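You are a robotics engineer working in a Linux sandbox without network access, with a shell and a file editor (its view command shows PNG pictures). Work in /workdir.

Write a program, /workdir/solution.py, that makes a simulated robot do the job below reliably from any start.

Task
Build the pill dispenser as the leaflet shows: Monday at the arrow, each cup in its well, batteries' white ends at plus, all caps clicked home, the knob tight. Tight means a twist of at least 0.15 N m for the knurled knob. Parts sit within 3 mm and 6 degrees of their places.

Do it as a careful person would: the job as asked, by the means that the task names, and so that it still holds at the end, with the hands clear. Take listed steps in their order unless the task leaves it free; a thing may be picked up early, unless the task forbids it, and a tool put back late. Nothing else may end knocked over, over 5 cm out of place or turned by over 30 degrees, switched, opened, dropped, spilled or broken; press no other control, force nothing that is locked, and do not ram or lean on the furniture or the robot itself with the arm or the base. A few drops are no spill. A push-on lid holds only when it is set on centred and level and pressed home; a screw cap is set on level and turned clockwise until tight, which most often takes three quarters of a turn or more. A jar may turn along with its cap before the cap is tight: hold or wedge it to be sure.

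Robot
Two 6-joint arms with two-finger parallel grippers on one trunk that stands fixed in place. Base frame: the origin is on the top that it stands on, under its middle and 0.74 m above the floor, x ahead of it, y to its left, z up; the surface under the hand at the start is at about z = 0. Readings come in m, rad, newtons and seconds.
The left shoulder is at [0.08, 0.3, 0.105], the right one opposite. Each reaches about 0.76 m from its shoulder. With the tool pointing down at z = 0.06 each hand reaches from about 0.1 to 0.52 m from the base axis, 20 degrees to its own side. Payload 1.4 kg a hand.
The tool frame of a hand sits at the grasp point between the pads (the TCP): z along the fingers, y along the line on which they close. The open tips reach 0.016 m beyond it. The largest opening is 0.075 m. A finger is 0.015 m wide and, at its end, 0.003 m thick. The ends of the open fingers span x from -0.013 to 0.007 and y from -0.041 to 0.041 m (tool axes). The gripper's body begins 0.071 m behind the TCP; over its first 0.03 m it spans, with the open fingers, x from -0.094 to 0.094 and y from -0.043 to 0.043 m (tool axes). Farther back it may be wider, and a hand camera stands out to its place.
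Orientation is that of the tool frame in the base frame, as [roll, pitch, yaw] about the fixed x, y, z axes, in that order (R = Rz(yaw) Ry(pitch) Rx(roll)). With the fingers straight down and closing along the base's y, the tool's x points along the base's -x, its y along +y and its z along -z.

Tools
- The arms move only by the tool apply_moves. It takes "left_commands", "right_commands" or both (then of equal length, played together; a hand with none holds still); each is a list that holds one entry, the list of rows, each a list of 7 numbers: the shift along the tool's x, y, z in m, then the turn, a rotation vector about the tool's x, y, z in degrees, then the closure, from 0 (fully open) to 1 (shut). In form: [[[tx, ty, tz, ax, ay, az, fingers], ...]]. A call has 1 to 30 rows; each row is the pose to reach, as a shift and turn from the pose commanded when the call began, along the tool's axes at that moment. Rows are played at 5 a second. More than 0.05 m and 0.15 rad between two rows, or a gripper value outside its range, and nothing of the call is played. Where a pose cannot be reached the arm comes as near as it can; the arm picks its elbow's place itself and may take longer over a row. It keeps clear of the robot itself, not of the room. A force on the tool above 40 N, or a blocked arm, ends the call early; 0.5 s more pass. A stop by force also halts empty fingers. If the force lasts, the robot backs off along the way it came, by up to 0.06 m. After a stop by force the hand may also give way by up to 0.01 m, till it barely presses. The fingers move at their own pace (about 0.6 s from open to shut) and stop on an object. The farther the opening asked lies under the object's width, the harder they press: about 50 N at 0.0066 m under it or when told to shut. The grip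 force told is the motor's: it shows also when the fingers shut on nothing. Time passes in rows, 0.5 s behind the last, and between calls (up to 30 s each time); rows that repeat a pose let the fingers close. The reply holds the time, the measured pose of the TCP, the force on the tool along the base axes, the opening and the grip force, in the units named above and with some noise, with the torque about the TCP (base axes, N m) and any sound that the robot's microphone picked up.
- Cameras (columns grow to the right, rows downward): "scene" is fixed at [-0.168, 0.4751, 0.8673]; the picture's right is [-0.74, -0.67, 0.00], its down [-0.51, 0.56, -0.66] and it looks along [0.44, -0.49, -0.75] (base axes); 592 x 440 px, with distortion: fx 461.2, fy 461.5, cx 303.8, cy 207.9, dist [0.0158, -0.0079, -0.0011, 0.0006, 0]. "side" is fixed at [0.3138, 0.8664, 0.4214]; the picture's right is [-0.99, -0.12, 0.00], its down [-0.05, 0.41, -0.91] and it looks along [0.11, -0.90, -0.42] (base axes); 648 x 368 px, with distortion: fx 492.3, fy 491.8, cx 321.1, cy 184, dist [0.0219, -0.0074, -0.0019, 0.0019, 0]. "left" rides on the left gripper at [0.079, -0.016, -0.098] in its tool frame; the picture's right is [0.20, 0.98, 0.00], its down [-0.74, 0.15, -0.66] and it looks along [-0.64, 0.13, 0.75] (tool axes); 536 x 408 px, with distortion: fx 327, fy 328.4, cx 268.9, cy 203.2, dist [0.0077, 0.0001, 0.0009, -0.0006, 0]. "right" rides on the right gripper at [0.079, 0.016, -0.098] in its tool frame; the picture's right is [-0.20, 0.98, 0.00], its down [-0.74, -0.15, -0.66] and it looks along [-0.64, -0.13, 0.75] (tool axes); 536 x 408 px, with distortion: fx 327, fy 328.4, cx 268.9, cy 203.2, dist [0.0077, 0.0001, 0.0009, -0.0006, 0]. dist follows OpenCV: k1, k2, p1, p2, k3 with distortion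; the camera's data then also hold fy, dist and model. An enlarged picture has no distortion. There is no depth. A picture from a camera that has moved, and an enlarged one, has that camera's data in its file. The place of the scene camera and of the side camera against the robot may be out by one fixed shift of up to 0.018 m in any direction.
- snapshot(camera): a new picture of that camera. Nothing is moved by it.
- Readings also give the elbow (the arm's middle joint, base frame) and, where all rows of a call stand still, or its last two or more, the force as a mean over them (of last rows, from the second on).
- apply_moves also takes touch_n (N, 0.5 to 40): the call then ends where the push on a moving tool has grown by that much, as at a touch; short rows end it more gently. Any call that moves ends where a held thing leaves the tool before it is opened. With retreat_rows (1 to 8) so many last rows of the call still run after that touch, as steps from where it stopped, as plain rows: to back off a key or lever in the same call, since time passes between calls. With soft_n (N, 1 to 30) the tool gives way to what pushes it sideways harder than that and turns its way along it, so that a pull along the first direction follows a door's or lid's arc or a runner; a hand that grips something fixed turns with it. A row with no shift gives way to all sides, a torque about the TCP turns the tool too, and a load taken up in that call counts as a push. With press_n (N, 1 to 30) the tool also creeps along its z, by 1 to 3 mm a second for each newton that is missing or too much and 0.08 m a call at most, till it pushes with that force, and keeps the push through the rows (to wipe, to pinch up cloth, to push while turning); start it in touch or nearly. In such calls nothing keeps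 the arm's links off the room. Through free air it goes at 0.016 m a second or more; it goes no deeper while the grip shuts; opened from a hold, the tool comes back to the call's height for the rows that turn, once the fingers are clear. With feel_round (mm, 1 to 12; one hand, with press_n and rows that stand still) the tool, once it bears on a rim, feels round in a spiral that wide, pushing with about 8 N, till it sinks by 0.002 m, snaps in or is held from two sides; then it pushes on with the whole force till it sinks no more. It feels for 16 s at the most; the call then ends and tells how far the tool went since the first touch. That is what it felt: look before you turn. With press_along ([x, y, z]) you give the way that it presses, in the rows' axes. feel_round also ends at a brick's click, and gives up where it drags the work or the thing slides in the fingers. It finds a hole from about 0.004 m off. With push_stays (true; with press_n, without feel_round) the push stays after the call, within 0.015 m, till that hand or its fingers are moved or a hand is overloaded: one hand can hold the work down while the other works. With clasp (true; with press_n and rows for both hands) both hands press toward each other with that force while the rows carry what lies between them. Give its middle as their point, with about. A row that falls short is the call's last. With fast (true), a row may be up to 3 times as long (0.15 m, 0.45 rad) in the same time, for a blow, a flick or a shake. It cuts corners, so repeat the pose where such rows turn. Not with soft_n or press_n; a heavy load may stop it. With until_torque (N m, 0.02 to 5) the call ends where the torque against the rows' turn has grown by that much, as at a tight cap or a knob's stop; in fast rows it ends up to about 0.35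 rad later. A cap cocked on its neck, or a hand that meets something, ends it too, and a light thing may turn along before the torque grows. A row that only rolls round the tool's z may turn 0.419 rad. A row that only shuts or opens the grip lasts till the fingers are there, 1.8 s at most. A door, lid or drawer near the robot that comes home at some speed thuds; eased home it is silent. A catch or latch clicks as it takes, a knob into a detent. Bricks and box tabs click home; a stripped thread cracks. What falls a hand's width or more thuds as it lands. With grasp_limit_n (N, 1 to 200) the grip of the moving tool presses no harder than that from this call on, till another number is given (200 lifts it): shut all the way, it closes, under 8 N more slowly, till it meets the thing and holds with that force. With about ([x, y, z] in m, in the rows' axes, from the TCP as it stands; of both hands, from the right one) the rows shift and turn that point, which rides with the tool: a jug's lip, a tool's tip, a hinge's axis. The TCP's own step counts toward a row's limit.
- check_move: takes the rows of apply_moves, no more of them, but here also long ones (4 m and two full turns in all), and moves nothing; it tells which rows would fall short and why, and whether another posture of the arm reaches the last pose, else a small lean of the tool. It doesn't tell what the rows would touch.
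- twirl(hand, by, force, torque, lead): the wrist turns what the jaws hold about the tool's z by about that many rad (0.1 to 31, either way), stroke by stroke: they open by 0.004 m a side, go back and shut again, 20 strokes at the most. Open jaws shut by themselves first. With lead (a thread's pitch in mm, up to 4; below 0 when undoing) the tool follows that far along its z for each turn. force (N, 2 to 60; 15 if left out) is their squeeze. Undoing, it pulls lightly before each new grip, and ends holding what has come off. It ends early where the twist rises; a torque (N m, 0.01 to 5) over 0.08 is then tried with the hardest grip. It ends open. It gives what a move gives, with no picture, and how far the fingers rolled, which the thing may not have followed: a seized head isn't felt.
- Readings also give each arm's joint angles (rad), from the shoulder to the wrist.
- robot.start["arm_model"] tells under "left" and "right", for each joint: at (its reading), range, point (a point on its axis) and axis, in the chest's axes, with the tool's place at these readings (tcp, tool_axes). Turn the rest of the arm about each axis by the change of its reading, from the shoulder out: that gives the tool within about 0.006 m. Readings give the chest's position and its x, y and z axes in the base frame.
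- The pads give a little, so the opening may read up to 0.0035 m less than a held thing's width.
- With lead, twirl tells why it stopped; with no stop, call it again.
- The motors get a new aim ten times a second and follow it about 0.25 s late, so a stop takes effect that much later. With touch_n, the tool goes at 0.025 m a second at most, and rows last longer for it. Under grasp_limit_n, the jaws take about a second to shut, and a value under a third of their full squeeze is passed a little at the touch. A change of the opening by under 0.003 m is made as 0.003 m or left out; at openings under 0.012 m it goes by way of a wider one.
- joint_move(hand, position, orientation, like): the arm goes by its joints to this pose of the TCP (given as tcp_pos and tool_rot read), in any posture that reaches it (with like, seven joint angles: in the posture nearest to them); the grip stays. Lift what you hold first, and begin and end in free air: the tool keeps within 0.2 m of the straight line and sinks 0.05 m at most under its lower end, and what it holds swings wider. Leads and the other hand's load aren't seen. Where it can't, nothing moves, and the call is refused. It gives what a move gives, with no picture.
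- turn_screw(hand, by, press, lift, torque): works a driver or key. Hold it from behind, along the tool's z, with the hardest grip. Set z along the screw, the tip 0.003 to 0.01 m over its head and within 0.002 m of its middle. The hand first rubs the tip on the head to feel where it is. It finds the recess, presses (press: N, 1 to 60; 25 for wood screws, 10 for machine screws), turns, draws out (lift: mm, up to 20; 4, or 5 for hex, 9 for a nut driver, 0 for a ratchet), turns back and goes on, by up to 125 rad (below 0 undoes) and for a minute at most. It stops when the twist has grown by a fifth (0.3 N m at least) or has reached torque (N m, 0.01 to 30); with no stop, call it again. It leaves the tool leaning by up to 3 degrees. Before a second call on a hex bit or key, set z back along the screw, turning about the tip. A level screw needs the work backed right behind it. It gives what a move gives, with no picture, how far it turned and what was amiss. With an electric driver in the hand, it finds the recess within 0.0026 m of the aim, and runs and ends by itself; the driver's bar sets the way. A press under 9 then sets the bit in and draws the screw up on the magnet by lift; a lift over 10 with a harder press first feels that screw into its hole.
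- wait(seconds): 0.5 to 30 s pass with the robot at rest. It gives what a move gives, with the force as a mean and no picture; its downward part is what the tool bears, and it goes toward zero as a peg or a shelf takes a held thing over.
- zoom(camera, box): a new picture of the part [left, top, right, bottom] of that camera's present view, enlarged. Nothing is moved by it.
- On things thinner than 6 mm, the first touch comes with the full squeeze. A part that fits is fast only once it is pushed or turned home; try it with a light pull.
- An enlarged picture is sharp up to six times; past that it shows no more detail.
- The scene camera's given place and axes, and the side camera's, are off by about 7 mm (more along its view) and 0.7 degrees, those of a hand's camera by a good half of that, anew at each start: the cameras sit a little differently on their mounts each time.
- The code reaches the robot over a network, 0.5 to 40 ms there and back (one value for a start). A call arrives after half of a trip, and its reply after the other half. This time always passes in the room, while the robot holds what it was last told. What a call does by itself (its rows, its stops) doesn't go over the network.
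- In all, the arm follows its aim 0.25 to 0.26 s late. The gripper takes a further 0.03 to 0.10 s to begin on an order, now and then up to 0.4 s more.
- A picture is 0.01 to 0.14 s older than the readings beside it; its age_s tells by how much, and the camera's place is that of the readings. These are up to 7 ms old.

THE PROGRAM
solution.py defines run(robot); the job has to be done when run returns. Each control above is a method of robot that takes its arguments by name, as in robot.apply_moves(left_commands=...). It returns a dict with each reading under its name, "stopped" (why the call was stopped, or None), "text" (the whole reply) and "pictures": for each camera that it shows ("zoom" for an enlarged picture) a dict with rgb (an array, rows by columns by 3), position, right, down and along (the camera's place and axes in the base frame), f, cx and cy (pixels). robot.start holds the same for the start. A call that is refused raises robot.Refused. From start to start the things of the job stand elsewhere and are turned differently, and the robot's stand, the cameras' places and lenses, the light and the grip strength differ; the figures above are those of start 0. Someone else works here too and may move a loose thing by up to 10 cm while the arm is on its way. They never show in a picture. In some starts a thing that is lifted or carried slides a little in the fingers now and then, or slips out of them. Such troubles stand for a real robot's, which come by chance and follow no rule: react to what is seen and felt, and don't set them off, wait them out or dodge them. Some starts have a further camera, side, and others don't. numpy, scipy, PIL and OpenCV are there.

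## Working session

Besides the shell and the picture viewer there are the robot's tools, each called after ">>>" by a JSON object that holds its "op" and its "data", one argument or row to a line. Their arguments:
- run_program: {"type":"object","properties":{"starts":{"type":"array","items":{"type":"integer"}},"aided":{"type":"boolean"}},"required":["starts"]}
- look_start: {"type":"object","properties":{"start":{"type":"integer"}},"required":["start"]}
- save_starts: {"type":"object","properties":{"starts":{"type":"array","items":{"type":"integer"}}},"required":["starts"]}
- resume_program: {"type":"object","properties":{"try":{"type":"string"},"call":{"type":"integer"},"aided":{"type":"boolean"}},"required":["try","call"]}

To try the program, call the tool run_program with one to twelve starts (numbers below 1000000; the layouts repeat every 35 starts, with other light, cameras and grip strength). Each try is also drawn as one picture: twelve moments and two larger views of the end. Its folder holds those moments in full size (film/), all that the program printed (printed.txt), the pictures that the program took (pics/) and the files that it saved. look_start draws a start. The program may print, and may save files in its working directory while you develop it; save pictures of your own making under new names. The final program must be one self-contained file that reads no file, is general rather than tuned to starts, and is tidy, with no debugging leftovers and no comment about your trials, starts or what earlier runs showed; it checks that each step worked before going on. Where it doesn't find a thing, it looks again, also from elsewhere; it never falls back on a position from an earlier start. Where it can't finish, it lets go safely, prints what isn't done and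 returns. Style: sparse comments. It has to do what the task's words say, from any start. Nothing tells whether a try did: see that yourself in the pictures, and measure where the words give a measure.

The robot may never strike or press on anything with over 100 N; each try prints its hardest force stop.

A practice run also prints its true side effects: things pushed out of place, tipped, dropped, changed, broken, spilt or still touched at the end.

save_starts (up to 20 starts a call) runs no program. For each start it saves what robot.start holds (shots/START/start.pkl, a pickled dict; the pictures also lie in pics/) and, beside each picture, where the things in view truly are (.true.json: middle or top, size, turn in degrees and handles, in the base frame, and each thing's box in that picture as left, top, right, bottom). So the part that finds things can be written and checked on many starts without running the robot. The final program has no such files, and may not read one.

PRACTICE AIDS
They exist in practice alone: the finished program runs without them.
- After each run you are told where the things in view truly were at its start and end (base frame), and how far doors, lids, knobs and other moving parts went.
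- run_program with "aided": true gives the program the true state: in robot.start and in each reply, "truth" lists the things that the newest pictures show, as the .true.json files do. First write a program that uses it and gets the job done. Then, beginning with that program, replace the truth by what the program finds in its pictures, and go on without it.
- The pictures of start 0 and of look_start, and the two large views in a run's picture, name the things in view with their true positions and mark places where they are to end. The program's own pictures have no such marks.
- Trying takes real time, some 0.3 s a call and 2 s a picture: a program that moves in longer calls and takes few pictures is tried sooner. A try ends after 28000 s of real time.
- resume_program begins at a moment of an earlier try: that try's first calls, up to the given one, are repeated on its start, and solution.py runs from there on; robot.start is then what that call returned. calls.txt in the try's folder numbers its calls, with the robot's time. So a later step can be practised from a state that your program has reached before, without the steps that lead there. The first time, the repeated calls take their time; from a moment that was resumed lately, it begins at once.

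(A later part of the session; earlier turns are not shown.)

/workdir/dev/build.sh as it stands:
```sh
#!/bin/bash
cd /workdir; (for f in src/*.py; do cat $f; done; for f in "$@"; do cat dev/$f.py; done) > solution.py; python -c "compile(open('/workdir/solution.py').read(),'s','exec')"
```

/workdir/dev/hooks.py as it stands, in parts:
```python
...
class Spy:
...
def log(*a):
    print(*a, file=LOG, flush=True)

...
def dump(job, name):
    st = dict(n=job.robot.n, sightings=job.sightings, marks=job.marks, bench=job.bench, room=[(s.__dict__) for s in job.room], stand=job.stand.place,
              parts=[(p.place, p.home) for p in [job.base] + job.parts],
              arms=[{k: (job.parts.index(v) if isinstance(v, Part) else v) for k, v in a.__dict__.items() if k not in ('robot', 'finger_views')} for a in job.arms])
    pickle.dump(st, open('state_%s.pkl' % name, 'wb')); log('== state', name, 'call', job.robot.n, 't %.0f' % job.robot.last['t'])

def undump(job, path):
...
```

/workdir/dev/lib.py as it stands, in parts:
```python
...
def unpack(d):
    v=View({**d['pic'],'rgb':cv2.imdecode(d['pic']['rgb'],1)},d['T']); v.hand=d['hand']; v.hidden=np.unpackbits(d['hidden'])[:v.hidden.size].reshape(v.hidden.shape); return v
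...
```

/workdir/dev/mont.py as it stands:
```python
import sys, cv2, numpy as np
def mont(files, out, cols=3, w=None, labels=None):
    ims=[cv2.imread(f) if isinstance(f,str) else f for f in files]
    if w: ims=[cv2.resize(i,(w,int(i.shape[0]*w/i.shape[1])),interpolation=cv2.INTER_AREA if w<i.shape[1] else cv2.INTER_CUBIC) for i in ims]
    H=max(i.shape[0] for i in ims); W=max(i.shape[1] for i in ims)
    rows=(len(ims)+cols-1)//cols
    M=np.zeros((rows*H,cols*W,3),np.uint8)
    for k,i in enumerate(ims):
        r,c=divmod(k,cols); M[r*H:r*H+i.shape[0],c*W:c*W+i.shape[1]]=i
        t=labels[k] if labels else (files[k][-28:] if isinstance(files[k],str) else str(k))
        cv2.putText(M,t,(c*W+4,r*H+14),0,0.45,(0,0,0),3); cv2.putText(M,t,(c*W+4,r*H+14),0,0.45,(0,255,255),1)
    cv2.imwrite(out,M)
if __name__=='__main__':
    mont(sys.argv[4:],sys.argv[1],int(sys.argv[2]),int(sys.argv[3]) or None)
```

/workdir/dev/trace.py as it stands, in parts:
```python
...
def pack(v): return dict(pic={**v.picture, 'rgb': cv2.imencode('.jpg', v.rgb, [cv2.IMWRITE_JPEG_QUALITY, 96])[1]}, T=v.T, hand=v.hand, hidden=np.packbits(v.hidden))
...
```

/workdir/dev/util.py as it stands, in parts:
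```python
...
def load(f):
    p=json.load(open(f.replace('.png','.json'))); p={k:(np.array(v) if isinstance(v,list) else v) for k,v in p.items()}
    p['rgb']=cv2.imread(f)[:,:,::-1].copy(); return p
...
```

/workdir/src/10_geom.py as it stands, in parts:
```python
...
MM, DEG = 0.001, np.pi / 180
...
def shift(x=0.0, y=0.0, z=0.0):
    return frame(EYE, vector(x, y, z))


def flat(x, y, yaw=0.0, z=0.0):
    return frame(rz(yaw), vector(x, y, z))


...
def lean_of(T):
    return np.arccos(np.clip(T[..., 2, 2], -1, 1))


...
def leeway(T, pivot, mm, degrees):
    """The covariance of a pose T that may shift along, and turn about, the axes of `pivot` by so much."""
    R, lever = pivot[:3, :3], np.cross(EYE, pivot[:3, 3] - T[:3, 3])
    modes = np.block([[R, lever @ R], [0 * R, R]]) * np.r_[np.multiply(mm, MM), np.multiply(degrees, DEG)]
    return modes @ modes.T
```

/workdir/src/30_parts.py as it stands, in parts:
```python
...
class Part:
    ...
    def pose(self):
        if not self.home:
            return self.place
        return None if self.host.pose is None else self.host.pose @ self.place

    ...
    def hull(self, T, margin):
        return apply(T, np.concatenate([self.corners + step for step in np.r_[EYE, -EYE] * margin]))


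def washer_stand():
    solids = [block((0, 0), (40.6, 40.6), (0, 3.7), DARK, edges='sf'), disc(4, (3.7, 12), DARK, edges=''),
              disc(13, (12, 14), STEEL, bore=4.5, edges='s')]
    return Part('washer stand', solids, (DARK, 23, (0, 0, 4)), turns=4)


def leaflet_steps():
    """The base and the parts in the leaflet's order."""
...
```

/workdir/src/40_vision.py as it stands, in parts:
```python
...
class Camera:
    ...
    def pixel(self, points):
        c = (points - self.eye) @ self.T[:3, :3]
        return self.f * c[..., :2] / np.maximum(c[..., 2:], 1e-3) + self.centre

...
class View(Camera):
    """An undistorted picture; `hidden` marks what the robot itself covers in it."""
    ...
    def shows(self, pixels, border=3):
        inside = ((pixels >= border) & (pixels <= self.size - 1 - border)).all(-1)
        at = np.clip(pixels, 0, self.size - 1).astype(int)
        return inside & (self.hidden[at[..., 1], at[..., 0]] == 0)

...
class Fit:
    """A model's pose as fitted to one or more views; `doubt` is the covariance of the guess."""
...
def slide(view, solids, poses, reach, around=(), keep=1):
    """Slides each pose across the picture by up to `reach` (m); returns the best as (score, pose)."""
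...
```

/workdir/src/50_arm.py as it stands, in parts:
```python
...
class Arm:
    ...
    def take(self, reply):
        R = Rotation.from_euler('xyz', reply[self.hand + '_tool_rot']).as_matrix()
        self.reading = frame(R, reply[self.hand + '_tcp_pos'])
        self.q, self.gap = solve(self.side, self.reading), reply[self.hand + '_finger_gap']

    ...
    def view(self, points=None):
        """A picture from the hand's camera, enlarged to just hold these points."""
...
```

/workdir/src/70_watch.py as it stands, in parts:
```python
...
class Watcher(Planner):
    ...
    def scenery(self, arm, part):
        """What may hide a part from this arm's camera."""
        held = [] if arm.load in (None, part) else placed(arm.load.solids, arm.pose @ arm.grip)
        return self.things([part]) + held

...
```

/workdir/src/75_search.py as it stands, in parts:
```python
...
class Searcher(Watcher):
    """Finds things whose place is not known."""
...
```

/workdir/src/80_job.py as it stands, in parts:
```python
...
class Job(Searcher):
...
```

>>> {"op": "run_program", "data": {
  "starts": [12,19,25,3],
  "aided": true
}}

```text
start 12: the program crashed; ended at 307 s after 194 calls; force stops 0; side effects: pd washer is still touched; pd washer does not stay where it was left; picture: runs/018_start12/film.png
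truly, at the start (base frame, m): dispenser base middle [0.36, 0.12, 0.05], turned -90.0 degrees; monday dose cup middle [0.257, -0.16, 0.016], turned 179.0 degrees; tuesday dose cup middle [0.189, -0.035, 0.016], turned 132.0 degrees; wednesday dose cup middle [0.095, -0.056, 0.016], turned 127.0 degrees; thursday dose cup middle [0.356, -0.078, 0.016], turned -105.0 degrees; friday dose cup middle [0.302, -0.1, 0.016], turned -92.0 degrees; saturday dose cup middle [0.313, -0.162, 0.016], turned -101.0 degrees; sunday dose cup middle [0.319, -0.011, 0.016], turned -120.0 degrees; cup wheel middle [0.393, 0.354, 0.015], turned -173.0 degrees; dispenser cover middle [0.467, -0.248, 0.029], turned -21.0 degrees; cover washer middle [0.444, -0.064, 0.013], turned -88.0 degrees; dispenser battery middle [0.253, -0.04, 0.007], turned 56.0 degrees; dispenser battery middle [0.298, 0.535, 0.007], turned 42.0 degrees; battery hatch middle [0.125, 0.503, 0.011], turned 22.0 degrees; alarm lens middle [0.156, 0.392, 0.012], turned 89.0 degrees; window lid middle [0.134, 0.184, 0.012], turned 52.0 degrees
truly, at the end (base frame, m): dispenser base middle [0.36, 0.12, 0.05], turned -90.0 degrees; monday dose cup middle [0.257, -0.16, 0.016], turned 179.0 degrees; tuesday dose cup middle [0.189, -0.035, 0.016], turned 132.0 degrees; wednesday dose cup middle [0.095, -0.056, 0.016], turned 127.0 degrees; thursday dose cup middle [0.356, -0.078, 0.016], turned -105.0 degrees; friday dose cup middle [0.302, -0.1, 0.016], turned -92.0 degrees; saturday dose cup middle [0.313, -0.162, 0.016], turned -101.0 degrees; sunday dose cup middle [0.319, -0.011, 0.016], turned -120.0 degrees; cup wheel middle [0.4, 0.12, 0.045], turned -90.0 degrees; dispenser cover middle [0.394, 0.121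, 0.057], turned -90.0 degrees; dispenser battery middle [0.253, -0.04, 0.007], turned 56.0 degrees; dispenser battery middle [0.298, 0.535, 0.007], turned 42.0 degrees; battery hatch middle [0.125, 0.503, 0.011], turned 22.0 degrees; alarm lens middle [0.156, 0.392, 0.012], turned 89.0 degrees; window lid middle [0.134, 0.184, 0.012], turned 52.0 degrees; knurled knob middle [0.469, 0.491, 0.01], turned -47.0 degrees
Traceback (most recent call last):
  File "solution.py", line 1690, in run
    try: arm, seat = job.fit_in(part); break
                     ~~~~~~~~~~^^^^^^
  File "solution.py", line 1540, in fit_in
    seat = self.insert(arm, target)
  File "solution.py", line 1503, in insert
    self.travel(arm, self.above(arm, part.host.pose @ target @ inv(arm.grip), self.lift_over(part), arm.gap))
                     ~~~~~~~~~~^^^^^^^^^^^^^^^^^^^^^^^^^^^^^^^^^^^^^^^^^^^^^^^^^^^^^^^^^^^^^^^^^^^^^^^^^^^^^
  File "solution.py", line 1012, in above
    raise NoWay('out of reach')
<run_path>.NoWay: out of reach

start 19: the program crashed; ended at 258 s after 180 calls; force stops 0; side effects: pd cover is still touched; picture: runs/018_start19/film.png
truly, at the start (base frame, m): dispenser base middle [0.36, 0.12, 0.05], turned -90.0 degrees; monday dose cup middle [0.278, -0.134, 0.016], turned -79.0 degrees; tuesday dose cup middle [0.067, 0.07, 0.016], turned -122.0 degrees; wednesday dose cup middle [0.096, -0.111, 0.016], turned -102.0 degrees; thursday dose cup middle [0.38, -0.071, 0.016], turned -130.0 degrees; friday dose cup middle [0.155, -0.113, 0.016], turned 38.0 degrees; saturday dose cup middle [0.181, -0.195, 0.016], turned -146.0 degrees; sunday dose cup middle [0.307, -0.066, 0.016], turned 115.0 degrees; cup wheel middle [0.395, 0.371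, 0.015], turned -61.0 degrees; dispenser cover middle [0.551, -0.246, 0.029], turned 144.0 degrees; dispenser battery middle [0.24, -0.021, 0.007], turned -124.0 degrees; dispenser battery middle [0.14, 0.112, 0.007], turned 134.0 degrees; battery hatch middle [0.184, 0.475, 0.011], turned -78.0 degrees; alarm lens middle [0.248, 0.302, 0.012], turned 108.0 degrees; window lid middle [0.328, 0.594, 0.012], turned 32.0 degrees; knurled knob middle [0.398, 0.556, 0.01], turned 15.0 degrees
truly, at the end (base frame, m): dispenser base middle [0.36, 0.12, 0.05], turned -90.0 degrees; monday dose cup middle [0.278, -0.134, 0.016], turned -79.0 degrees; tuesday dose cup middle [0.067, 0.07, 0.016], turned -122.0 degrees; wednesday dose cup middle [0.096, -0.111, 0.016], turned -102.0 degrees; thursday dose cup middle [0.38, -0.071, 0.016], turned -130.0 degrees; friday dose cup middle [0.155, -0.113, 0.016], turned 38.0 degrees; saturday dose cup middle [0.181, -0.195, 0.016], turned -146.0 degrees; sunday dose cup middle [0.307, -0.066, 0.016], turned 115.0 degrees; cup wheel middle [0.4, 0.119, 0.045], turned -90.0 degrees; dispenser cover middle [0.395, 0.121, 0.096], turned -88.0 degrees; dispenser battery middle [0.24, -0.021, 0.007], turned -124.0 degrees; dispenser battery middle [0.14, 0.112, 0.007], turned 134.0 degrees; battery hatch middle [0.184, 0.475, 0.011], turned -78.0 degrees; alarm lens middle [0.248, 0.302, 0.012], turned 108.0 degrees; window lid middle [0.328, 0.594, 0.012], turned 32.0 degrees; knurled knob middle [0.398, 0.556, 0.01], turned 15.0 degrees
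Traceback (most recent call last):
  File "solution.py", line 1690, in run
    try: arm, seat = job.fit_in(part); break
                     ~~~~~~~~~~^^^^^^
  File "solution.py", line 1540, in fit_in
    seat = self.insert(arm, target)
  File "solution.py", line 1516, in insert
    raise Trouble('the ' + part.name + " doesn't go in")
<run_path>.Trouble: the cover doesn't go in

start 25: the program crashed; ended at 242 s after 149 calls; force stops 0; side effects: none; picture: runs/018_start25/film.png
truly, at the start (base frame, m): dispenser base middle [0.36, 0.12, 0.05], turned -90.0 degrees; monday dose cup middle [0.32, -0.052, 0.016], turned 12.0 degrees; tuesday dose cup middle [0.279, -0.128, 0.016], turned -127.0 degrees; wednesday dose cup middle [0.232, -0.204, 0.016], turned 94.0 degrees; thursday dose cup middle [0.404, -0.012, 0.016], turned 157.0 degrees; friday dose cup middle [0.117, -0.013, 0.016], turned -99.0 degrees; saturday dose cup middle [0.355, -0.198, 0.016], turned -59.0 degrees; sunday dose cup middle [0.347, -0.001, 0.016], turned -6.0 degrees; cup wheel middle [0.393, 0.343, 0.015], turned -52.0 degrees; dispenser cover middle [0.527, -0.224, 0.029], turned 22.0 degrees; dispenser battery middle [0.124, 0.099, 0.007], turned 163.0 degrees; dispenser battery middle [0.136, 0.15, 0.007], turned 166.0 degrees; battery hatch middle [0.169, 0.269, 0.011], turned -67.0 degrees; alarm lens middle [0.133, 0.39, 0.012], turned -127.0 degrees; window lid middle [0.441, 0.562, 0.012], turned -34.0 degrees; knurled knob middle [0.546, 0.441, 0.01], turned 30.0 degrees
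truly, at the end (base frame, m): dispenser base middle [0.36, 0.12, 0.05], turned -90.0 degrees; monday dose cup middle [0.32, -0.052, 0.016], turned 12.0 degrees; tuesday dose cup middle [0.279, -0.128, 0.016], turned -127.0 degrees; wednesday dose cup middle [0.232, -0.204, 0.016], turned 94.0 degrees; thursday dose cup middle [0.404, -0.012, 0.016], turned 157.0 degrees; friday dose cup middle [0.117, -0.013, 0.016], turned -99.0 degrees; saturday dose cup middle [0.355, -0.198, 0.016], turned -59.0 degrees; sunday dose cup middle [0.347, -0.001, 0.016], turned -6.0 degrees; cup wheel middle [0.4, 0.12, 0.045], turned -90.0 degrees; dispenser cover middle [0.399, 0.127, 0.057], turned -165.0 degrees; cover washer middle [0.472, -0.027, 0.013], turned -77.0 degrees; dispenser battery middle [0.124, 0.099, 0.007], turned 163.0 degrees; dispenser battery middle [0.136, 0.15, 0.007], turned 166.0 degrees; battery hatch middle [0.169, 0.269, 0.011], turned -67.0 degrees; alarm lens middle [0.133, 0.39, 0.012], turned -127.0 degrees; window lid middle [0.441, 0.562, 0.012], turned -34.0 degrees
Traceback (most recent call last):
  File "solution.py", line 1690, in run
    try: arm, seat = job.fit_in(part); break
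                     ~~~~~~~~~~^^^^^^
  File "solution.py", line 1536, in fit_in
    self.take(arm, part)
    ~~~~~~~~~^^^^^^^^^^^
  File "solution.py", line 1619, in g
    r = f(self, *a, **k)
  File "solution.py", line 1460, in take
    self.approach(arm, pose @ G, 0)
    ~~~~~~~~~~~~~^^^^^^^^^^^^^^^^^^
  File "solution.py", line 1445, in approach
    if not self.lower(arm, T, steps, free=True):
           ~~~~~~~~~~^^^^^^^^^^^^^^^^^^^^^^^^^^
  File "solution.py", line 1619, in g
    r = f(self, *a, **k)
  File "solution.py", line 1436, in lower
    short = arm.glide(shift(z=height) @ T, free=free)
  File "solution.py", line 847, in glide
    self.follow(nudged(self.pose, np.arange(1, count + 1)[:, None] / count * move), **options)
    ~~~~~~~~~~~^^^^^^^^^^^^^^^^^^^^^^^^^^^^^^^^^^^^^^^^^^^^^^^^^^^^^^^^^^^^^^^^^^^^^^^^^^^^^^^
  File "solution.py", line 834, in follow
    raise NoWay('out of reach')
<run_path>.NoWay: out of reach

start 3: the program crashed; ended at 301 s after 174 calls; force stops 0; side effects: pd rest is still touched; picture: runs/018_start3/film.png
truly, at the start (base frame, m): dispenser base middle [0.342, -0.369, 0.05], turned 89.0 degrees; monday dose cup middle [0.263, -0.61, 0.016], turned 76.0 degrees; tuesday dose cup middle [0.091, -0.458, 0.016], turned 46.0 degrees; wednesday dose cup middle [0.254, -0.714, 0.016], turned 46.0 degrees; thursday dose cup middle [0.362, -0.535, 0.016], turned -65.0 degrees; friday dose cup middle [0.1, -0.58, 0.016], turned -163.0 degrees; saturday dose cup middle [0.252, -0.785, 0.016], turned -138.0 degrees; sunday dose cup middle [0.26, -0.507, 0.016], turned -108.0 degrees; cup wheel middle [0.351, -0.154, 0.015], turned 93.0 degrees; dispenser cover middle [0.487, -0.748, 0.029], turned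 -93.0 degrees; cover washer middle [0.44, -0.544, 0.013], turned -103.0 degrees; dispenser battery middle [0.536, -0.047, 0.007], turned -150.0 degrees; dispenser battery middle [0.176, -0.013, 0.007], turned 104.0 degrees; battery hatch middle [0.067, -0.144, 0.011], turned -130.0 degrees; alarm lens middle [0.534, 0.027, 0.012], turned -67.0 degrees; window lid middle [0.267, 0.074, 0.012], turned 154.0 degrees
truly, at the end (base frame, m): dispenser base middle [0.342, -0.369, 0.05], turned 89.0 degrees; monday dose cup middle [0.263, -0.61, 0.016], turned 76.0 degrees; tuesday dose cup middle [0.091, -0.458, 0.016], turned 46.0 degrees; wednesday dose cup middle [0.254, -0.714, 0.016], turned 46.0 degrees; thursday dose cup middle [0.362, -0.535, 0.016], turned -65.0 degrees; friday dose cup middle [0.1, -0.58, 0.016], turned -163.0 degrees; saturday dose cup middle [0.252, -0.785, 0.016], turned -138.0 degrees; sunday dose cup middle [0.26, -0.507, 0.016], turned -108.0 degrees; cup wheel middle [0.302, -0.368, 0.045], turned 89.0 degrees; dispenser cover middle [0.309, -0.368, 0.057], turned 88.0 degrees; cover washer middle [0.44, -0.544, 0.013], turned -102.0 degrees; dispenser battery middle [0.536, -0.047, 0.007], turned -150.0 degrees; dispenser battery middle [0.176, -0.013, 0.007], turned 104.0 degrees; battery hatch middle [0.067, -0.144, 0.011], turned -130.0 degrees; alarm lens middle [0.534, 0.027, 0.012], turned -67.0 degrees; window lid middle [0.267, 0.074, 0.012], turned 154.0 degrees
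Traceback (most recent call last):
  File "solution.py", line 1690, in run
    try: arm, seat = job.fit_in(part); break
                     ~~~~~~~~~~^^^^^^
  File "solution.py", line 1536, in fit_in
    self.take(arm, part)
    ~~~~~~~~~^^^^^^^^^^^
  File "solution.py", line 1619, in g
    r = f(self, *a, **k)
  File "solution.py", line 1463, in take
    raise Trouble('missed the ' + part.name)
<run_path>.Trouble: missed the washer
```

```bash
cd /workdir; for s in 12 19 25 3; do echo "=== $s"; cut -c1-190 runs/018_start$s/log.txt | awk '/## cup wheel/{w=1} /## cover/{w=0} !w' | grep -v "^   [A-Za-z]" | tail -42; done; grep "^   [A-Za-z]" runs/018_start12/log.txt
```

```text
=== 12
  135 grip 0.34 n 588 [  0.1  -0.1  -0.0 |  0.1  0.1  -0.0] gap 28.3
  135 refit base 0.43 n 51 [  1.1  -0.2   0.3 |  0.0 -0.1  -0.0]
    seen rel [ -1.7  -1.2  27.8 | -0.5  0.6   0.0] TRUE [ -1.5   0.0  27.0 |  0.0  0.0   0.0]
  153 lower False to -6.5 [  0.3   0.3  -1.3 |  0.2 -0.1   0.0] [0.  0.2 5.1]
  157 refit cover 0.33 n 302 [ -1.0  -0.1  -0.7 |  0.0  0.2   0.2]
  done TRUE [  0.5   1.0   0.0 |  0.0  0.0   0.0]
== state 12 call 157 t 268
## washer left tilt 28 final True call 157 t 268 real 432 cpu 46
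  160 refit washer 0.70 n 64 [  1.1   0.7  -0.2 |  0.1  0.1   0.0]
  165 lower True to 0.0 [ -0.9   0.2  -0.7 |  0.1  0.2   0.0] [-6.1  5.   1.6]
  167 refit washer 0.50 n 55 [  1.1  -0.4   0.3 | -0.0  0.0  -0.0]
  took: gap 23.6 grip vs plan [ -2.0  -0.0  -2.2 | -0.1  0.0  -0.0]
  171 grip 0.14 n 71 [ -0.3   0.0  -0.2 | -0.0  0.0   0.0] gap 23.6
  171 refit base 0.33 n 91 [ -1.4   1.9  -0.3 | -0.2  0.1   0.0]
!! the base is not where it was
## washer left tilt 28 final True call 172 t 289 real 472 cpu 49
  175 grip 0.27 n 68 [ -0.1  -0.0  -0.0 | -0.0  0.0   0.0] gap 23.6
  175 refit base 0.03 n 147 [ -1.3  -3.2   0.1 | -0.1  0.0  -0.0]
!! the base is not where it was
## washer left tilt 28 final True call 176 t 293 real 485 cpu 52
  179 grip 0.26 n 68 [ -0.0  -0.0   0.0 | -0.0  0.0   0.0] gap 23.6
  179 refit base 0.03 n 146 [ -1.6  -3.1   0.1 | -0.0  0.0  -0.0]
!! the base is not where it was
  181 refit washer 0.00 n 0 [  0.0   0.0   0.0 |  0.0  0.0   0.0]
  done TRUE [  7.0 -22.0  37.0 |  0.0  0.0  -6.0]
== state 13 call 181 t 296
## knob left tilt 20 final True call 181 t 296 real 501 cpu 53
  184 grip 0.38 n 77 [  0.2   0.1   0.3 |  0.0  0.6  -0.0] gap 23.6
  184 refit base 0.03 n 210 [  2.0  -1.0   0.1 | -0.0 -0.0  -0.0]
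!! the base is not where it was
## knob left tilt 20 final True call 185 t 300 real 513 cpu 56
  188 grip 0.36 n 75 [ -0.0   0.0   0.1 |  0.0  0.2  -0.0] gap 23.6
  188 refit base 0.02 n 213 [  2.0  -1.0   0.1 | -0.0 -0.0   0.0]
!! the base is not where it was
## knob left tilt 20 final True call 189 t 303 real 526 cpu 58
  192 grip 0.38 n 75 [ -0.0   0.0   0.0 |  0.0  0.1  -0.0] gap 23.6
  192 refit base 0.02 n 210 [  1.8  -1.2   0.1 | -0.0 -0.0   0.1]
!! the base is not where it was
  194 refit knob 0.00 n 0 [  0.0   0.0   0.0 |  0.0  0.0   0.0]
  done 
== state 14 call 194 t 306
## window lid left tilt 12 final True call 194 t 306 real 540 cpu 59
=== 19
bench [527.54 141.76] -0.27591215825701015 views 19 misfit 3.2534251043361664 1
== state survey call 49 t 122
## cover right tilt 36 final True call 85 t 178 real 271 cpu 46
  88 refit cover 0.52 n 465 [  3.6   0.5  -2.0 | -0.4  0.5   1.0]
  93 lower True to 0.0 [  1.3   0.4   2.7 |  0.1 -0.3   0.1] [-2.  -1.2  1.2]
  95 refit cover 0.51 n 604 [  0.2  -1.0  -0.6 | -0.5  0.7  -0.2]
  took: gap 26.7 grip vs plan [  0.9  -0.4   2.9 |  1.0 -0.1  -0.5]
  98 grip 0.34 n 602 [ -0.1  -0.1   0.2 |  0.2 -0.1   0.1] gap 26.7
  98 refit base 0.69 n 62 [ -0.8   0.1   0.1 |  0.0  0.0   0.0]
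    seen rel [ -1.8  -7.1  79.8 | -1.2  0.7  -0.8] TRUE [ -1.5  -5.1  77.0 |  0.0  0.0  -1.0]
  103 lower True to 33.5 [ -1.3  -1.0  29.0 | -0.7  0.4  -0.1] [3.4 2.8 0. ]
  104 grip 0.32 n 592 [  0.1   0.0  -0.0 | -0.0  0.1  -0.0] gap 26.7
  104 refit base 0.65 n 87 [  1.4  -0.1   0.6 |  0.1 -0.1   0.7]
    seen rel [ -2.6  -1.9  28.7 | -0.8  0.4  -0.8] TRUE [ -1.5  -1.0  27.0 |  0.0  0.0   0.0]
  121 lower False to -6.5 [ -0.7   0.3   4.0 |  0.5  0.4  -0.2] [3.3 0.9 0.7]
  125 lower True to 33.5 [ -0.3  -1.5  31.7 | -0.4  0.2  -0.2] [ 3.9  3.6 -0.2]
  126 grip 0.24 n 606 [ -0.2   1.1  -0.5 | -0.6  0.0   0.4] gap 26.5
  126 refit base 0.64 n 89 [ -0.1   0.4   0.5 |  0.1  0.0   0.2]
    seen rel [ -1.6  -2.0  32.7 | -0.1  0.8  -0.4] TRUE [ -0.5  -0.7  29.0 |  0.0  0.0   3.0]
  140 lower False to -6.5 [ -1.0  -1.0   6.4 |  0.1  0.0  -0.0] [4.8 5.7 2.3]
  144 lower True to 33.5 [  0.2  -0.8  32.4 | -0.3  0.4   0.0] [2.1 3.4 0.2]
  145 grip 0.29 n 605 [  0.6   0.6  -0.5 | -1.1  0.4  -0.4] gap 26.5
  145 refit base 0.67 n 87 [  0.9  -0.4   0.4 |  0.0 -0.0  -0.2]
    seen rel [ -1.3  -1.4  32.5 | -0.5  1.1   1.1] TRUE [  0.5   0.3  29.0 |  0.0  0.0   3.0]
  159 lower False to -6.5 [ -0.5  -1.2   6.0 |  0.3  0.4  -0.1] [5.6 5.6 7.4]
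  163 lower True to 33.5 [ -1.0  -1.1  28.6 | -0.7  0.6   0.1] [5.4 3.8 0.7]
  164 grip 0.30 n 598 [  0.5   0.2  -0.3 | -0.8  0.6  -0.4] gap 26.5
  164 refit base 0.62 n 92 [ -0.9   1.0   0.7 |  0.1  0.0   0.3]
    seen rel [ -0.8  -3.0  28.5 | -1.1  1.2   0.4] TRUE [  1.5  -0.8  24.0 |  0.0  0.0   2.0]
  179 lower False to -6.5 [ -0.3  -1.5   7.7 | -0.0  0.1  -0.1] [3.5 3.9 2.7]
=== 25
bench [526.87 140.78] 0.5604075681831377 views 19 misfit 4.126634489639293 1
== state survey call 49 t 138
## cover right tilt 20 final False call 82 t 170 real 268 cpu 48
  85 refit cover 0.45 n 505 [ -1.6  -0.6  -1.3 | -0.5  0.2 -13.3]
  90 lower True to 0.0 [ -0.2   0.1  -0.3 | -0.1  0.0   0.1] [6.3 1.  1.8]
  92 refit cover 0.52 n 504 [  1.3  -0.9  -1.3 | -0.4  0.5   0.7]
  took: gap 26.5 grip vs plan [ -2.5  -0.0   2.5 |  0.5  0.1  -0.5]
  99 lower True to 4.0 [  0.2  -0.0   2.8 | -0.1  0.0   0.0] [2.6 0.5 1.7]
  103 lower True to -5.0 [  0.4  -0.0  -3.3 | -0.0 -0.2  -0.0] [-0.6 -0.1  1.6]
## cover right tilt 36 final True call 106 t 197 real 314 cpu 48
  108 refit cover 0.38 n 462 [ -3.7   4.0  -1.6 | -0.2  0.4   7.6]
  113 lower True to 0.0 [  0.1   0.7   1.3 |  0.2 -0.1   0.1] [ 0.8 -0.8  3.6]
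  115 refit cover 0.44 n 619 [  1.8  -2.5  -2.9 | -0.8  1.0   2.2]
  took: gap 28.3 grip vs plan [ -1.8  -0.6   2.2 | -0.3  0.1  -2.7]
  118 grip 0.27 n 625 [ -0.3  -0.2   0.5 |  0.1 -0.1  -0.1] gap 28.3
  118 refit base 0.77 n 56 [ -0.5  -1.7  -0.0 |  0.0  0.0  -0.0]
    seen rel [ -2.2  -3.4  81.0 | -1.0  0.5  -0.4] TRUE [ -1.4  -2.3  78.0 |  0.0  0.0 -76.0]
  123 lower True to 33.5 [  0.3  -2.1  29.2 | -0.6  0.2  -0.3] [ 0.4  1.9 -1.9]
  124 grip 0.28 n 627 [ -0.0  -0.0   0.1 |  0.0  0.0  -0.1] gap 28.3
  124 refit base 0.60 n 74 [  2.0  -0.8   0.6 |  0.0 -0.1   0.1]
    seen rel [ -2.0  -1.6  28.2 | -0.6  0.4  -0.4] TRUE [ -1.3  -0.3  27.0 |  0.0  0.0 -75.0]
  142 lower False to -6.5 [ -0.8   1.0  -0.2 |  0.1 -0.0   0.1] [5.  6.1 2. ]
  146 refit cover 0.40 n 312 [ -1.5   0.1  -1.7 | -0.1  0.2  -1.0]
  done TRUE [  0.7   0.7   0.0 |  0.0  0.0 -75.0]
== state 12 call 146 t 232
## washer left tilt 20 final True call 146 t 232 real 382 cpu 49
  149 refit washer 0.51 n 70 [  7.0   0.9   0.2 | -0.0 -0.1   0.0]
=== 3
bench [ 503.25 -357.12] -2.7360195061171337 views 29 misfit 4.291193093625007 1
== state survey call 68 t 188
## cover right tilt 44 final False call 102 t 222 real 357 cpu 73
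  104 refit cover 0.27 n 494 [  4.1 -12.1   2.8 | -0.4 -0.6  -4.8]
!! the cover is not where it was
## cover right tilt 44 final False call 106 t 229 real 368 cpu 74
  108 refit cover 0.31 n 506 [  3.3  -7.5   3.8 | -0.3 -0.6  -2.6]
  113 lower True to 0.0 [  0.8  -1.3   4.9 | -0.4 -0.5  -0.2] [ 2.2 -2.3  1.7]
  115 refit cover 0.52 n 634 [ -3.7   4.0   3.7 | -0.4  0.2   3.1]
  took: gap 27.9 grip vs plan [  6.2  -0.8  -4.4 | -1.7  0.4  -2.6]
  124 lower True to 4.0 [ -0.1   0.7   3.5 | -0.1  0.1   0.2] [ 0.5 -0.2  0.3]
  127 lower False to -5.0 [  0.8   0.0   1.8 |  0.2 -0.4   0.0] [-1.6  0.3  2.8]
## cover right tilt 12 final True call 130 t 260 real 422 cpu 76
  132 refit cover 0.54 n 559 [  1.1  -1.4   1.6 |  0.6 -0.2   0.0]
  136 lower True to 0.0 [  0.7   0.8   1.8 |  0.1 -0.1   0.1] [1.5 1.9 4.6]
  138 refit cover 0.52 n 507 [  1.7  -0.0  -0.6 |  0.8 -0.1   0.3]
  took: gap 28.4 grip vs plan [ -0.0   0.6   2.2 | -0.7  0.4  -0.1]
  141 grip 0.43 n 461 [  0.1  -0.0  -0.1 | -0.1  0.2  -0.1] gap 28.4
  141 refit base 0.67 n 150 [ -1.2   0.7   0.1 | -0.0  0.1   0.1]
    seen rel [  0.2   1.1  83.9 | -0.1 -0.7  -0.1] TRUE [ -0.5   0.6  83.0 |  0.0  0.0   0.0]
  146 lower True to 33.5 [  0.0  -0.2  33.5 | -0.0 -0.0  -0.1] [ 0.1 -0.1 -0.1]
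  147 grip 0.46 n 455 [ -0.0  -0.0  -0.1 | -0.0  0.1  -0.0] gap 28.4
  147 refit base 0.64 n 139 [  0.3  -0.5  -0.0 | -0.0  0.2  -0.1]
    seen rel [  0.4  -0.1  33.6 | -0.2  0.1   0.1] TRUE [  0.5  -0.4  34.0 |  0.0  0.0   0.0]
  162 lower False to -6.5 [  0.6   0.4  -0.3 |  0.0 -0.3   0.1] [ 0.6 -1.3  6.1]
  166 refit cover 0.59 n 322 [  0.2   1.8  -0.1 | -0.1 -0.0  -0.2]
  done TRUE [ -0.5  -0.5   0.0 |  0.0  0.0  -1.0]
== state 12 call 166 t 293
## washer right tilt 20 final True call 166 t 293 real 490 cpu 78
  168 refit washer 0.73 n 71 [  3.1  -0.6   0.7 | -0.0 -0.1   0.0]
  173 lower True to 0.0 [ -0.4  -0.3  -0.4 |  0.1 -0.3  -0.0] [-0.4  0.   1.7]
   base [  1.0   1.0   0.0 |  0.0  0.0   0.0]
   battery [  1.1   0.4   0.0 |  0.0  0.0   0.2]
   battery [ -1.6   2.3   0.0 |  0.0  0.0   0.1]
   alarm lens [ -1.5   1.1   0.0 | -0.0 -0.0 -179.0]
   battery hatch [ -1.4   0.1   0.0 |  0.0  0.0   0.5]
   cup wheel [  2.7   1.3   0.0 |  0.0  0.0  -0.2]
   Wednesday cup [  1.4  -1.5   0.0 |  0.0  0.0 143.0]
   Tuesday cup [ -0.6   0.7   0.0 |  0.0  0.0 138.0]
   Monday cup [  1.2  -0.6   0.0 |  0.0  0.0  91.0]
   Sunday cup [  1.7   0.3   0.0 |  0.0  0.0  30.0]
   Saturday cup [  1.9  -1.4   0.0 |  0.0  0.0  11.0]
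   Friday cup [  1.8  -0.5   0.0 |  0.0  0.0   2.0]
   Thursday cup [  2.0   0.3   0.0 |  0.0  0.0  15.0]
   cover [  0.1  -0.7   0.0 |  0.0  0.0   0.3]
   washer [  0.9   0.1   0.0 |  0.0  0.0  -1.5]
   knob [0.47 0.49]
   window lid [  0.3  -1.2   0.0 | -0.0 -0.0 -91.1]
```

```bash
cd /workdir && python dev/mont.py v/a.png 3 530 runs/018_start25/fit_085a* runs/018_start25/fit_115a* runs/018_start25/fit_124a_held* runs/018_start19/fit_104a_held* runs/018_start19/fit_104a_base* runs/018_start3/fit_147a_held* runs/018_start12/fit_157a* runs/018_start12/fit_171a_base* runs/018_start12/fit_171b_base*; tail -3 runs/018_start3/calls.txt | cut -c1-400
```

```text
172 299.1 s apply_moves
173 299.9 s apply_moves
174 301.2 s apply_moves
```

View /workdir/v/a.png

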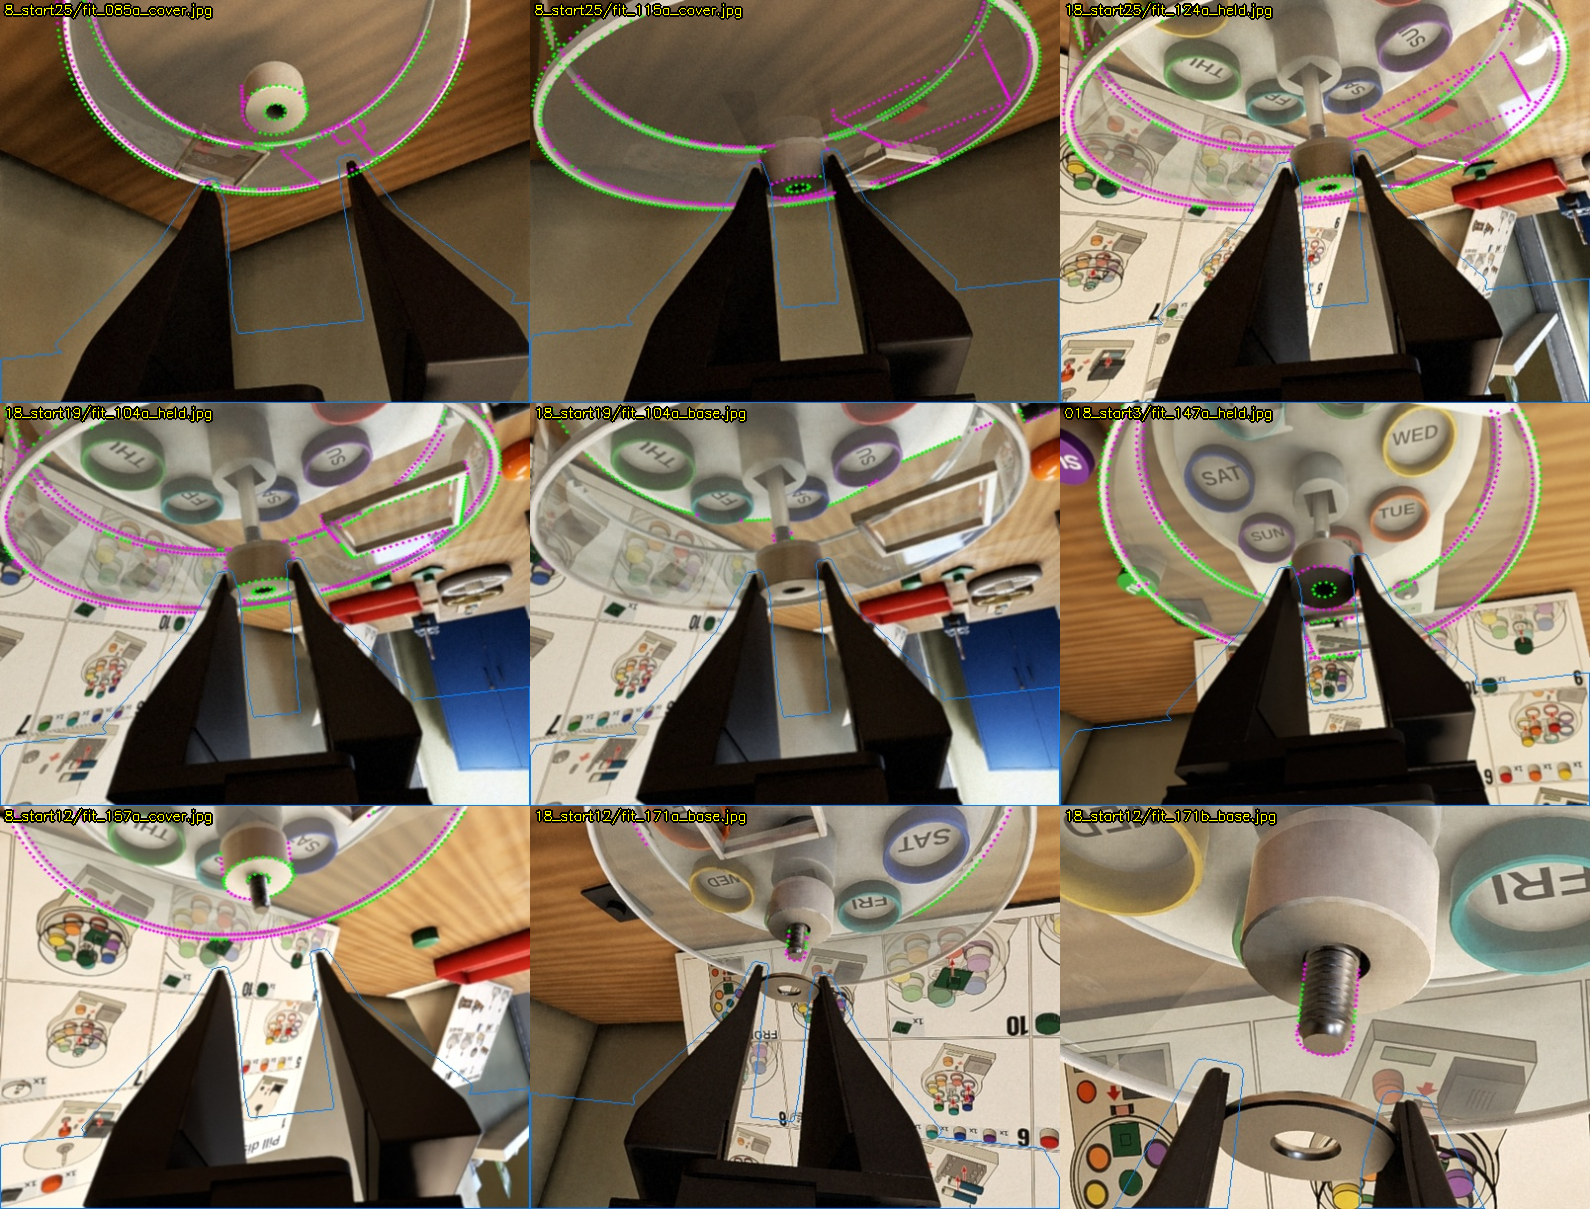

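```bash
cd /workdir && ls runs/018_start3/film runs/018_start3/pics | head -30; cat runs/018_start3/printed.txt | head; python dev/mont.py v/a.png 3 530 runs/018_start3/fit_168a* runs/018_start12/fit_160a* runs/018_start12/fit_167a* runs/018_start12/fit_171a_held* runs/018_start12/fit_171b_held* $(ls runs/018_start3/film/* | tail -1) 2>&1 | tail -1
```

```text
runs/018_start3/film:
00_0s.png
01_22s.png
02_35s.png
03_58s.png
04_71s.png
05_96s.png
06_114s.png
07_170s.png
08_195s.png
09_229s.png
10_264s.png
11_301s.png

runs/018_start3/pics:
000_left.json
000_left.png
000_right.json
000_right.png
000_scene.json
000_scene.png
000_side.json
000_side.png
001_zoom.json
001_zoom.png
005_zoom.json
005_zoom.png
006_zoom.json
006_zoom.png
009_zoom.json
Traceback (most recent call last):
  File "solution.py", line 1690, in run
    try: arm, seat = job.fit_in(part); break
                     ~~~~~~~~~~^^^^^^
  File "solution.py", line 1536, in fit_in
    self.take(arm, part)
AttributeError: 'NoneType' object has no attribute 'shape'
```

View /workdir/runs/018_start3/film.png

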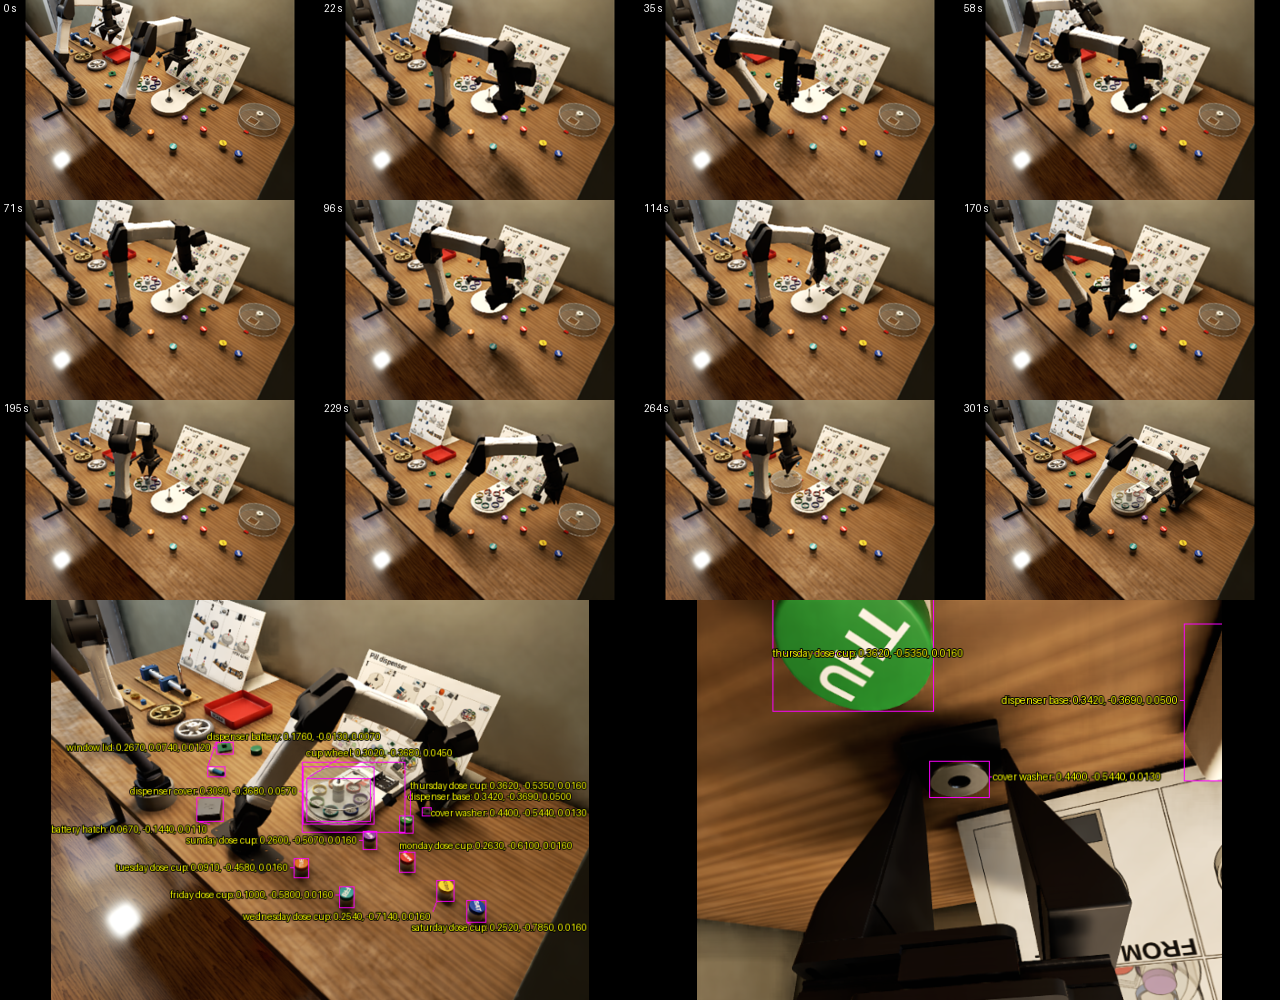

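```bash
cd /workdir && cat > dev/rec.py <<'E'
exec(open('/workdir/dev/lib.py').read())
def records(run):
    out=[]
    with open(f'/workdir/runs/{run}/fits.pkl','rb') as f:
        while True:
            try: out.append(pickle.load(f))
            except EOFError: return out
class _R: pass
def world(r):
    P=Searcher.__new__(Searcher); P.base,P.parts=leaflet_steps(); P.stand=washer_stand(); P.bench=r.get('bench'); P.arms=[_R(),_R()]
    for p,(a,b) in zip([P.base]+P.parts,r['places']): p.place,p.home=a,b
    V=[unpack(d) for d in r['views']]; a=P.arms[0]; P.arms[1].load=None
    a.load=None if r['load'] is None else P.parts[r['load']]; a.grip=r['grip']; a.pose=V[0].hand
    return P,a,V,([P.base]+P.parts)[r['part']] if not isinstance(r['part'],str) else P.stand
E
cat > dev/t6.py <<'E'
exec(open('/workdir/dev/rec.py').read())
for run in sys.argv[1:]:
    print(run)
    for r in records(run):
        if r['kind']!='refit' or r['load'] is not None: continue
        P,a,V,part=world(r); T=r['T']; S=part.solids
        if part.name=='washer' and not part.home:
            T=T@shift(z=-0.012); S=P.stand.solids; T=slide(V[0],S,T@flat(0,0,np.arange(0,90,5)*DEG),0.004)[0][1]
        D=leeway(T,V[0].hand,[.6]*3,[.6]*3)+leeway(T,T,[10,10,8],[.1,.1,5])
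        f=Fit(V,S,T,D,P.scenery(a,part),8); f=Fit(V,S,T,D,P.scenery(a,part),6,f.T)
        z0=0 if not part.home else part.pose[2,3]
        print('  ',r['n'],part.name,'home' if part.home else '','%.2f -> %.2f'%(r['score'],f.score),'z %.1f +- %.1f'%((f.T[2,3]-z0)*1000,np.sqrt(f.doubt[2,2])*1000),'xy',(f.T[:2,3]*1000).round(1),'lean %.1f'%(lean_of(f.T)/DEG))
E
export OMP_NUM_THREADS=1 OPENBLAS_NUM_THREADS=1; python dev/t6.py 018_start3 018_start12 018_start19 018_start25 014_start12
```

```text
018_start3
   70 cup wheel  0.81 -> 0.79 z 0.4 +- 0.1 xy [ 354.7 -150. ] lean 1.3
   77 cup wheel  0.77 -> 0.75 z 0.4 +- 0.1 xy [ 356.2 -150.6] lean 1.1
   102 cup wheel home 0.82 -> 0.79 z -0.4 +- 0.2 xy [ 304.6 -368.4] lean 0.5
   104 cover  0.27 -> 0.53 z 7.2 +- 0.2 xy [ 491.6 -754.5] lean 0.5
   108 cover  0.31 -> 0.53 z 7.0 +- 0.1 xy [ 493.9 -752.4] lean 0.5
   115 cover  0.52 -> 0.51 z 7.6 +- 0.1 xy [ 493.5 -754.5] lean 0.5
   132 cover  0.54 -> 0.53 z 1.9 +- 0.2 xy [ 347.4 -151.3] lean 1.0
   138 cover  0.52 -> 0.50 z 1.0 +- 0.1 xy [ 349.3 -150.7] lean 1.0
   166 cover home 0.59 -> 0.58 z -0.1 +- 0.2 xy [ 304.4 -367.2] lean 0.3
   168 washer  0.73 -> 0.65 z -1.1 +- 0.3 xy [ 444.1 -548.4] lean 0.9
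018_start12
   62 cup wheel  0.84 -> 0.83 z -0.4 +- 0.1 xy [393.9 354.9] lean 0.6
   69 cup wheel  0.78 -> 0.77 z -0.4 +- 0.1 xy [393.4 355.5] lean 0.4
   93 cup wheel home 0.81 -> 0.78 z -0.5 +- 0.3 xy [401.2 121.9] lean 0.6
   96 cover  0.53 -> 0.51 z -2.6 +- 0.2 xy [ 467.7 -241.3] lean 0.3
   103 cover  0.50 -> 0.47 z -2.7 +- 0.1 xy [ 467.8 -241.9] lean 0.3
   119 cover  0.59 -> 0.56 z -3.2 +- 0.2 xy [ 467.9 -250.3] lean 0.3
   126 cover  0.57 -> 0.54 z -3.9 +- 0.1 xy [ 468.  -250.2] lean 0.4
   157 cover home 0.33 -> 0.31 z -0.6 +- 0.3 xy [401.4 119.8] lean 0.2
   160 washer  0.70 -> 0.72 z -1.6 +- 0.3 xy [447.3 -63.3] lean 0.6
   167 washer  0.50 -> 0.37 z -1.4 +- 0.5 xy [449.4 -63. ] lean 0.2Traceback (most recent call last):
  File "/workdir/dev/t6.py", line 8, in <module>
    T=T@shift(z=-0.012); S=P.stand.solids; T=slide(V[0],S,T@flat(0,0,np.arange(0,90,5)*DEG),0.004)[0][1]
                                             ~~~~~~~~~~~~~~~~~~~~~~~~~~~~~~~~~~~~~~~~~~~~~~~~~~~~~^^^
IndexError: list index out of range
```

```bash
cd /workdir && cat > dev/x10.py <<'E'

def run(robot):
    robot = Spy(robot); job = Job(robot); undump(job, '/workdir/runs/018_start3/state_12.pkl'); [a.take(robot.start) for a in job.arms]
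    arm = job.arms[1]; log(robot.start['text']); w = job.parts[13]
    v = arm.view(w.hull(w.pose, 0.02)); cv2.imwrite('a.png', v.rgb[:, :, ::-1]); pickle.dump(pack(v), open('a.pkl', 'wb'))
    log(arm.pose)
    for cam in ('scene', 'side'):
        c = View(robot.start['pictures'].get(cam) or robot.snapshot(camera=cam)['pictures'][cam]); p = c.pixel(w.pose[:3, 3])
        if c.shows(p, 30): cv2.imwrite(cam + '.png', robot.zoom(camera=cam, box=[int(x) for x in np.r_[p - [40, 30], p + [40, 30]]])['pictures']['zoom']['rgb'][:, :, ::-1])
E
dev/build.sh hooks trace x10
```

```text
(no output)
```

>>> {"op": "resume_program", "data": {
  "try": "018_start3",
  "call": 174,
  "aided": true
}}

```text
start 3: the program ran to its end; ended at 302 s after 7 calls; force stops 0; side effects: pd rest is still touched; picture: runs/019_start3/film.png
truly, at the start (base frame, m): dispenser base middle [0.342, -0.369, 0.05], turned 89.0 degrees; monday dose cup middle [0.263, -0.61, 0.016], turned 76.0 degrees; tuesday dose cup middle [0.091, -0.458, 0.016], turned 46.0 degrees; wednesday dose cup middle [0.254, -0.714, 0.016], turned 46.0 degrees; thursday dose cup middle [0.362, -0.535, 0.016], turned -65.0 degrees; friday dose cup middle [0.1, -0.58, 0.016], turned -163.0 degrees; saturday dose cup middle [0.252, -0.785, 0.016], turned -138.0 degrees; sunday dose cup middle [0.26, -0.507, 0.016], turned -108.0 degrees; cup wheel middle [0.351, -0.154, 0.015], turned 93.0 degrees; dispenser cover middle [0.487, -0.748, 0.029], turned -93.0 degrees; cover washer middle [0.44, -0.544, 0.013], turned -103.0 degrees; dispenser battery middle [0.536, -0.047, 0.007], turned -150.0 degrees; dispenser battery middle [0.176, -0.013, 0.007], turned 104.0 degrees; battery hatch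 middle [0.067, -0.144, 0.011], turned -130.0 degrees; alarm lens middle [0.534, 0.027, 0.012], turned -67.0 degrees; window lid middle [0.267, 0.074, 0.012], turned 154.0 degrees
truly, at the end (base frame, m): dispenser base middle [0.342, -0.369, 0.05], turned 89.0 degrees; monday dose cup middle [0.263, -0.61, 0.016], turned 76.0 degrees; tuesday dose cup middle [0.091, -0.458, 0.016], turned 46.0 degrees; wednesday dose cup middle [0.254, -0.714, 0.016], turned 46.0 degrees; thursday dose cup middle [0.362, -0.535, 0.016], turned -65.0 degrees; friday dose cup middle [0.1, -0.58, 0.016], turned -163.0 degrees; saturday dose cup middle [0.252, -0.785, 0.016], turned -138.0 degrees; sunday dose cup middle [0.26, -0.507, 0.016], turned -108.0 degrees; cup wheel middle [0.302, -0.368, 0.045], turned 89.0 degrees; dispenser cover middle [0.309, -0.368, 0.057], turned 88.0 degrees; cover washer middle [0.44, -0.544, 0.013], turned -102.0 degrees; dispenser battery middle [0.536, -0.047, 0.007], turned -150.0 degrees; dispenser battery middle [0.176, -0.013, 0.007], turned 104.0 degrees; battery hatch middle [0.067, -0.144, 0.011], turned -130.0 degrees; alarm lens middle [0.534, 0.027, 0.012], turned -67.0 degrees; window lid middle [0.267, 0.074, 0.012], turned 154.0 degrees
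```

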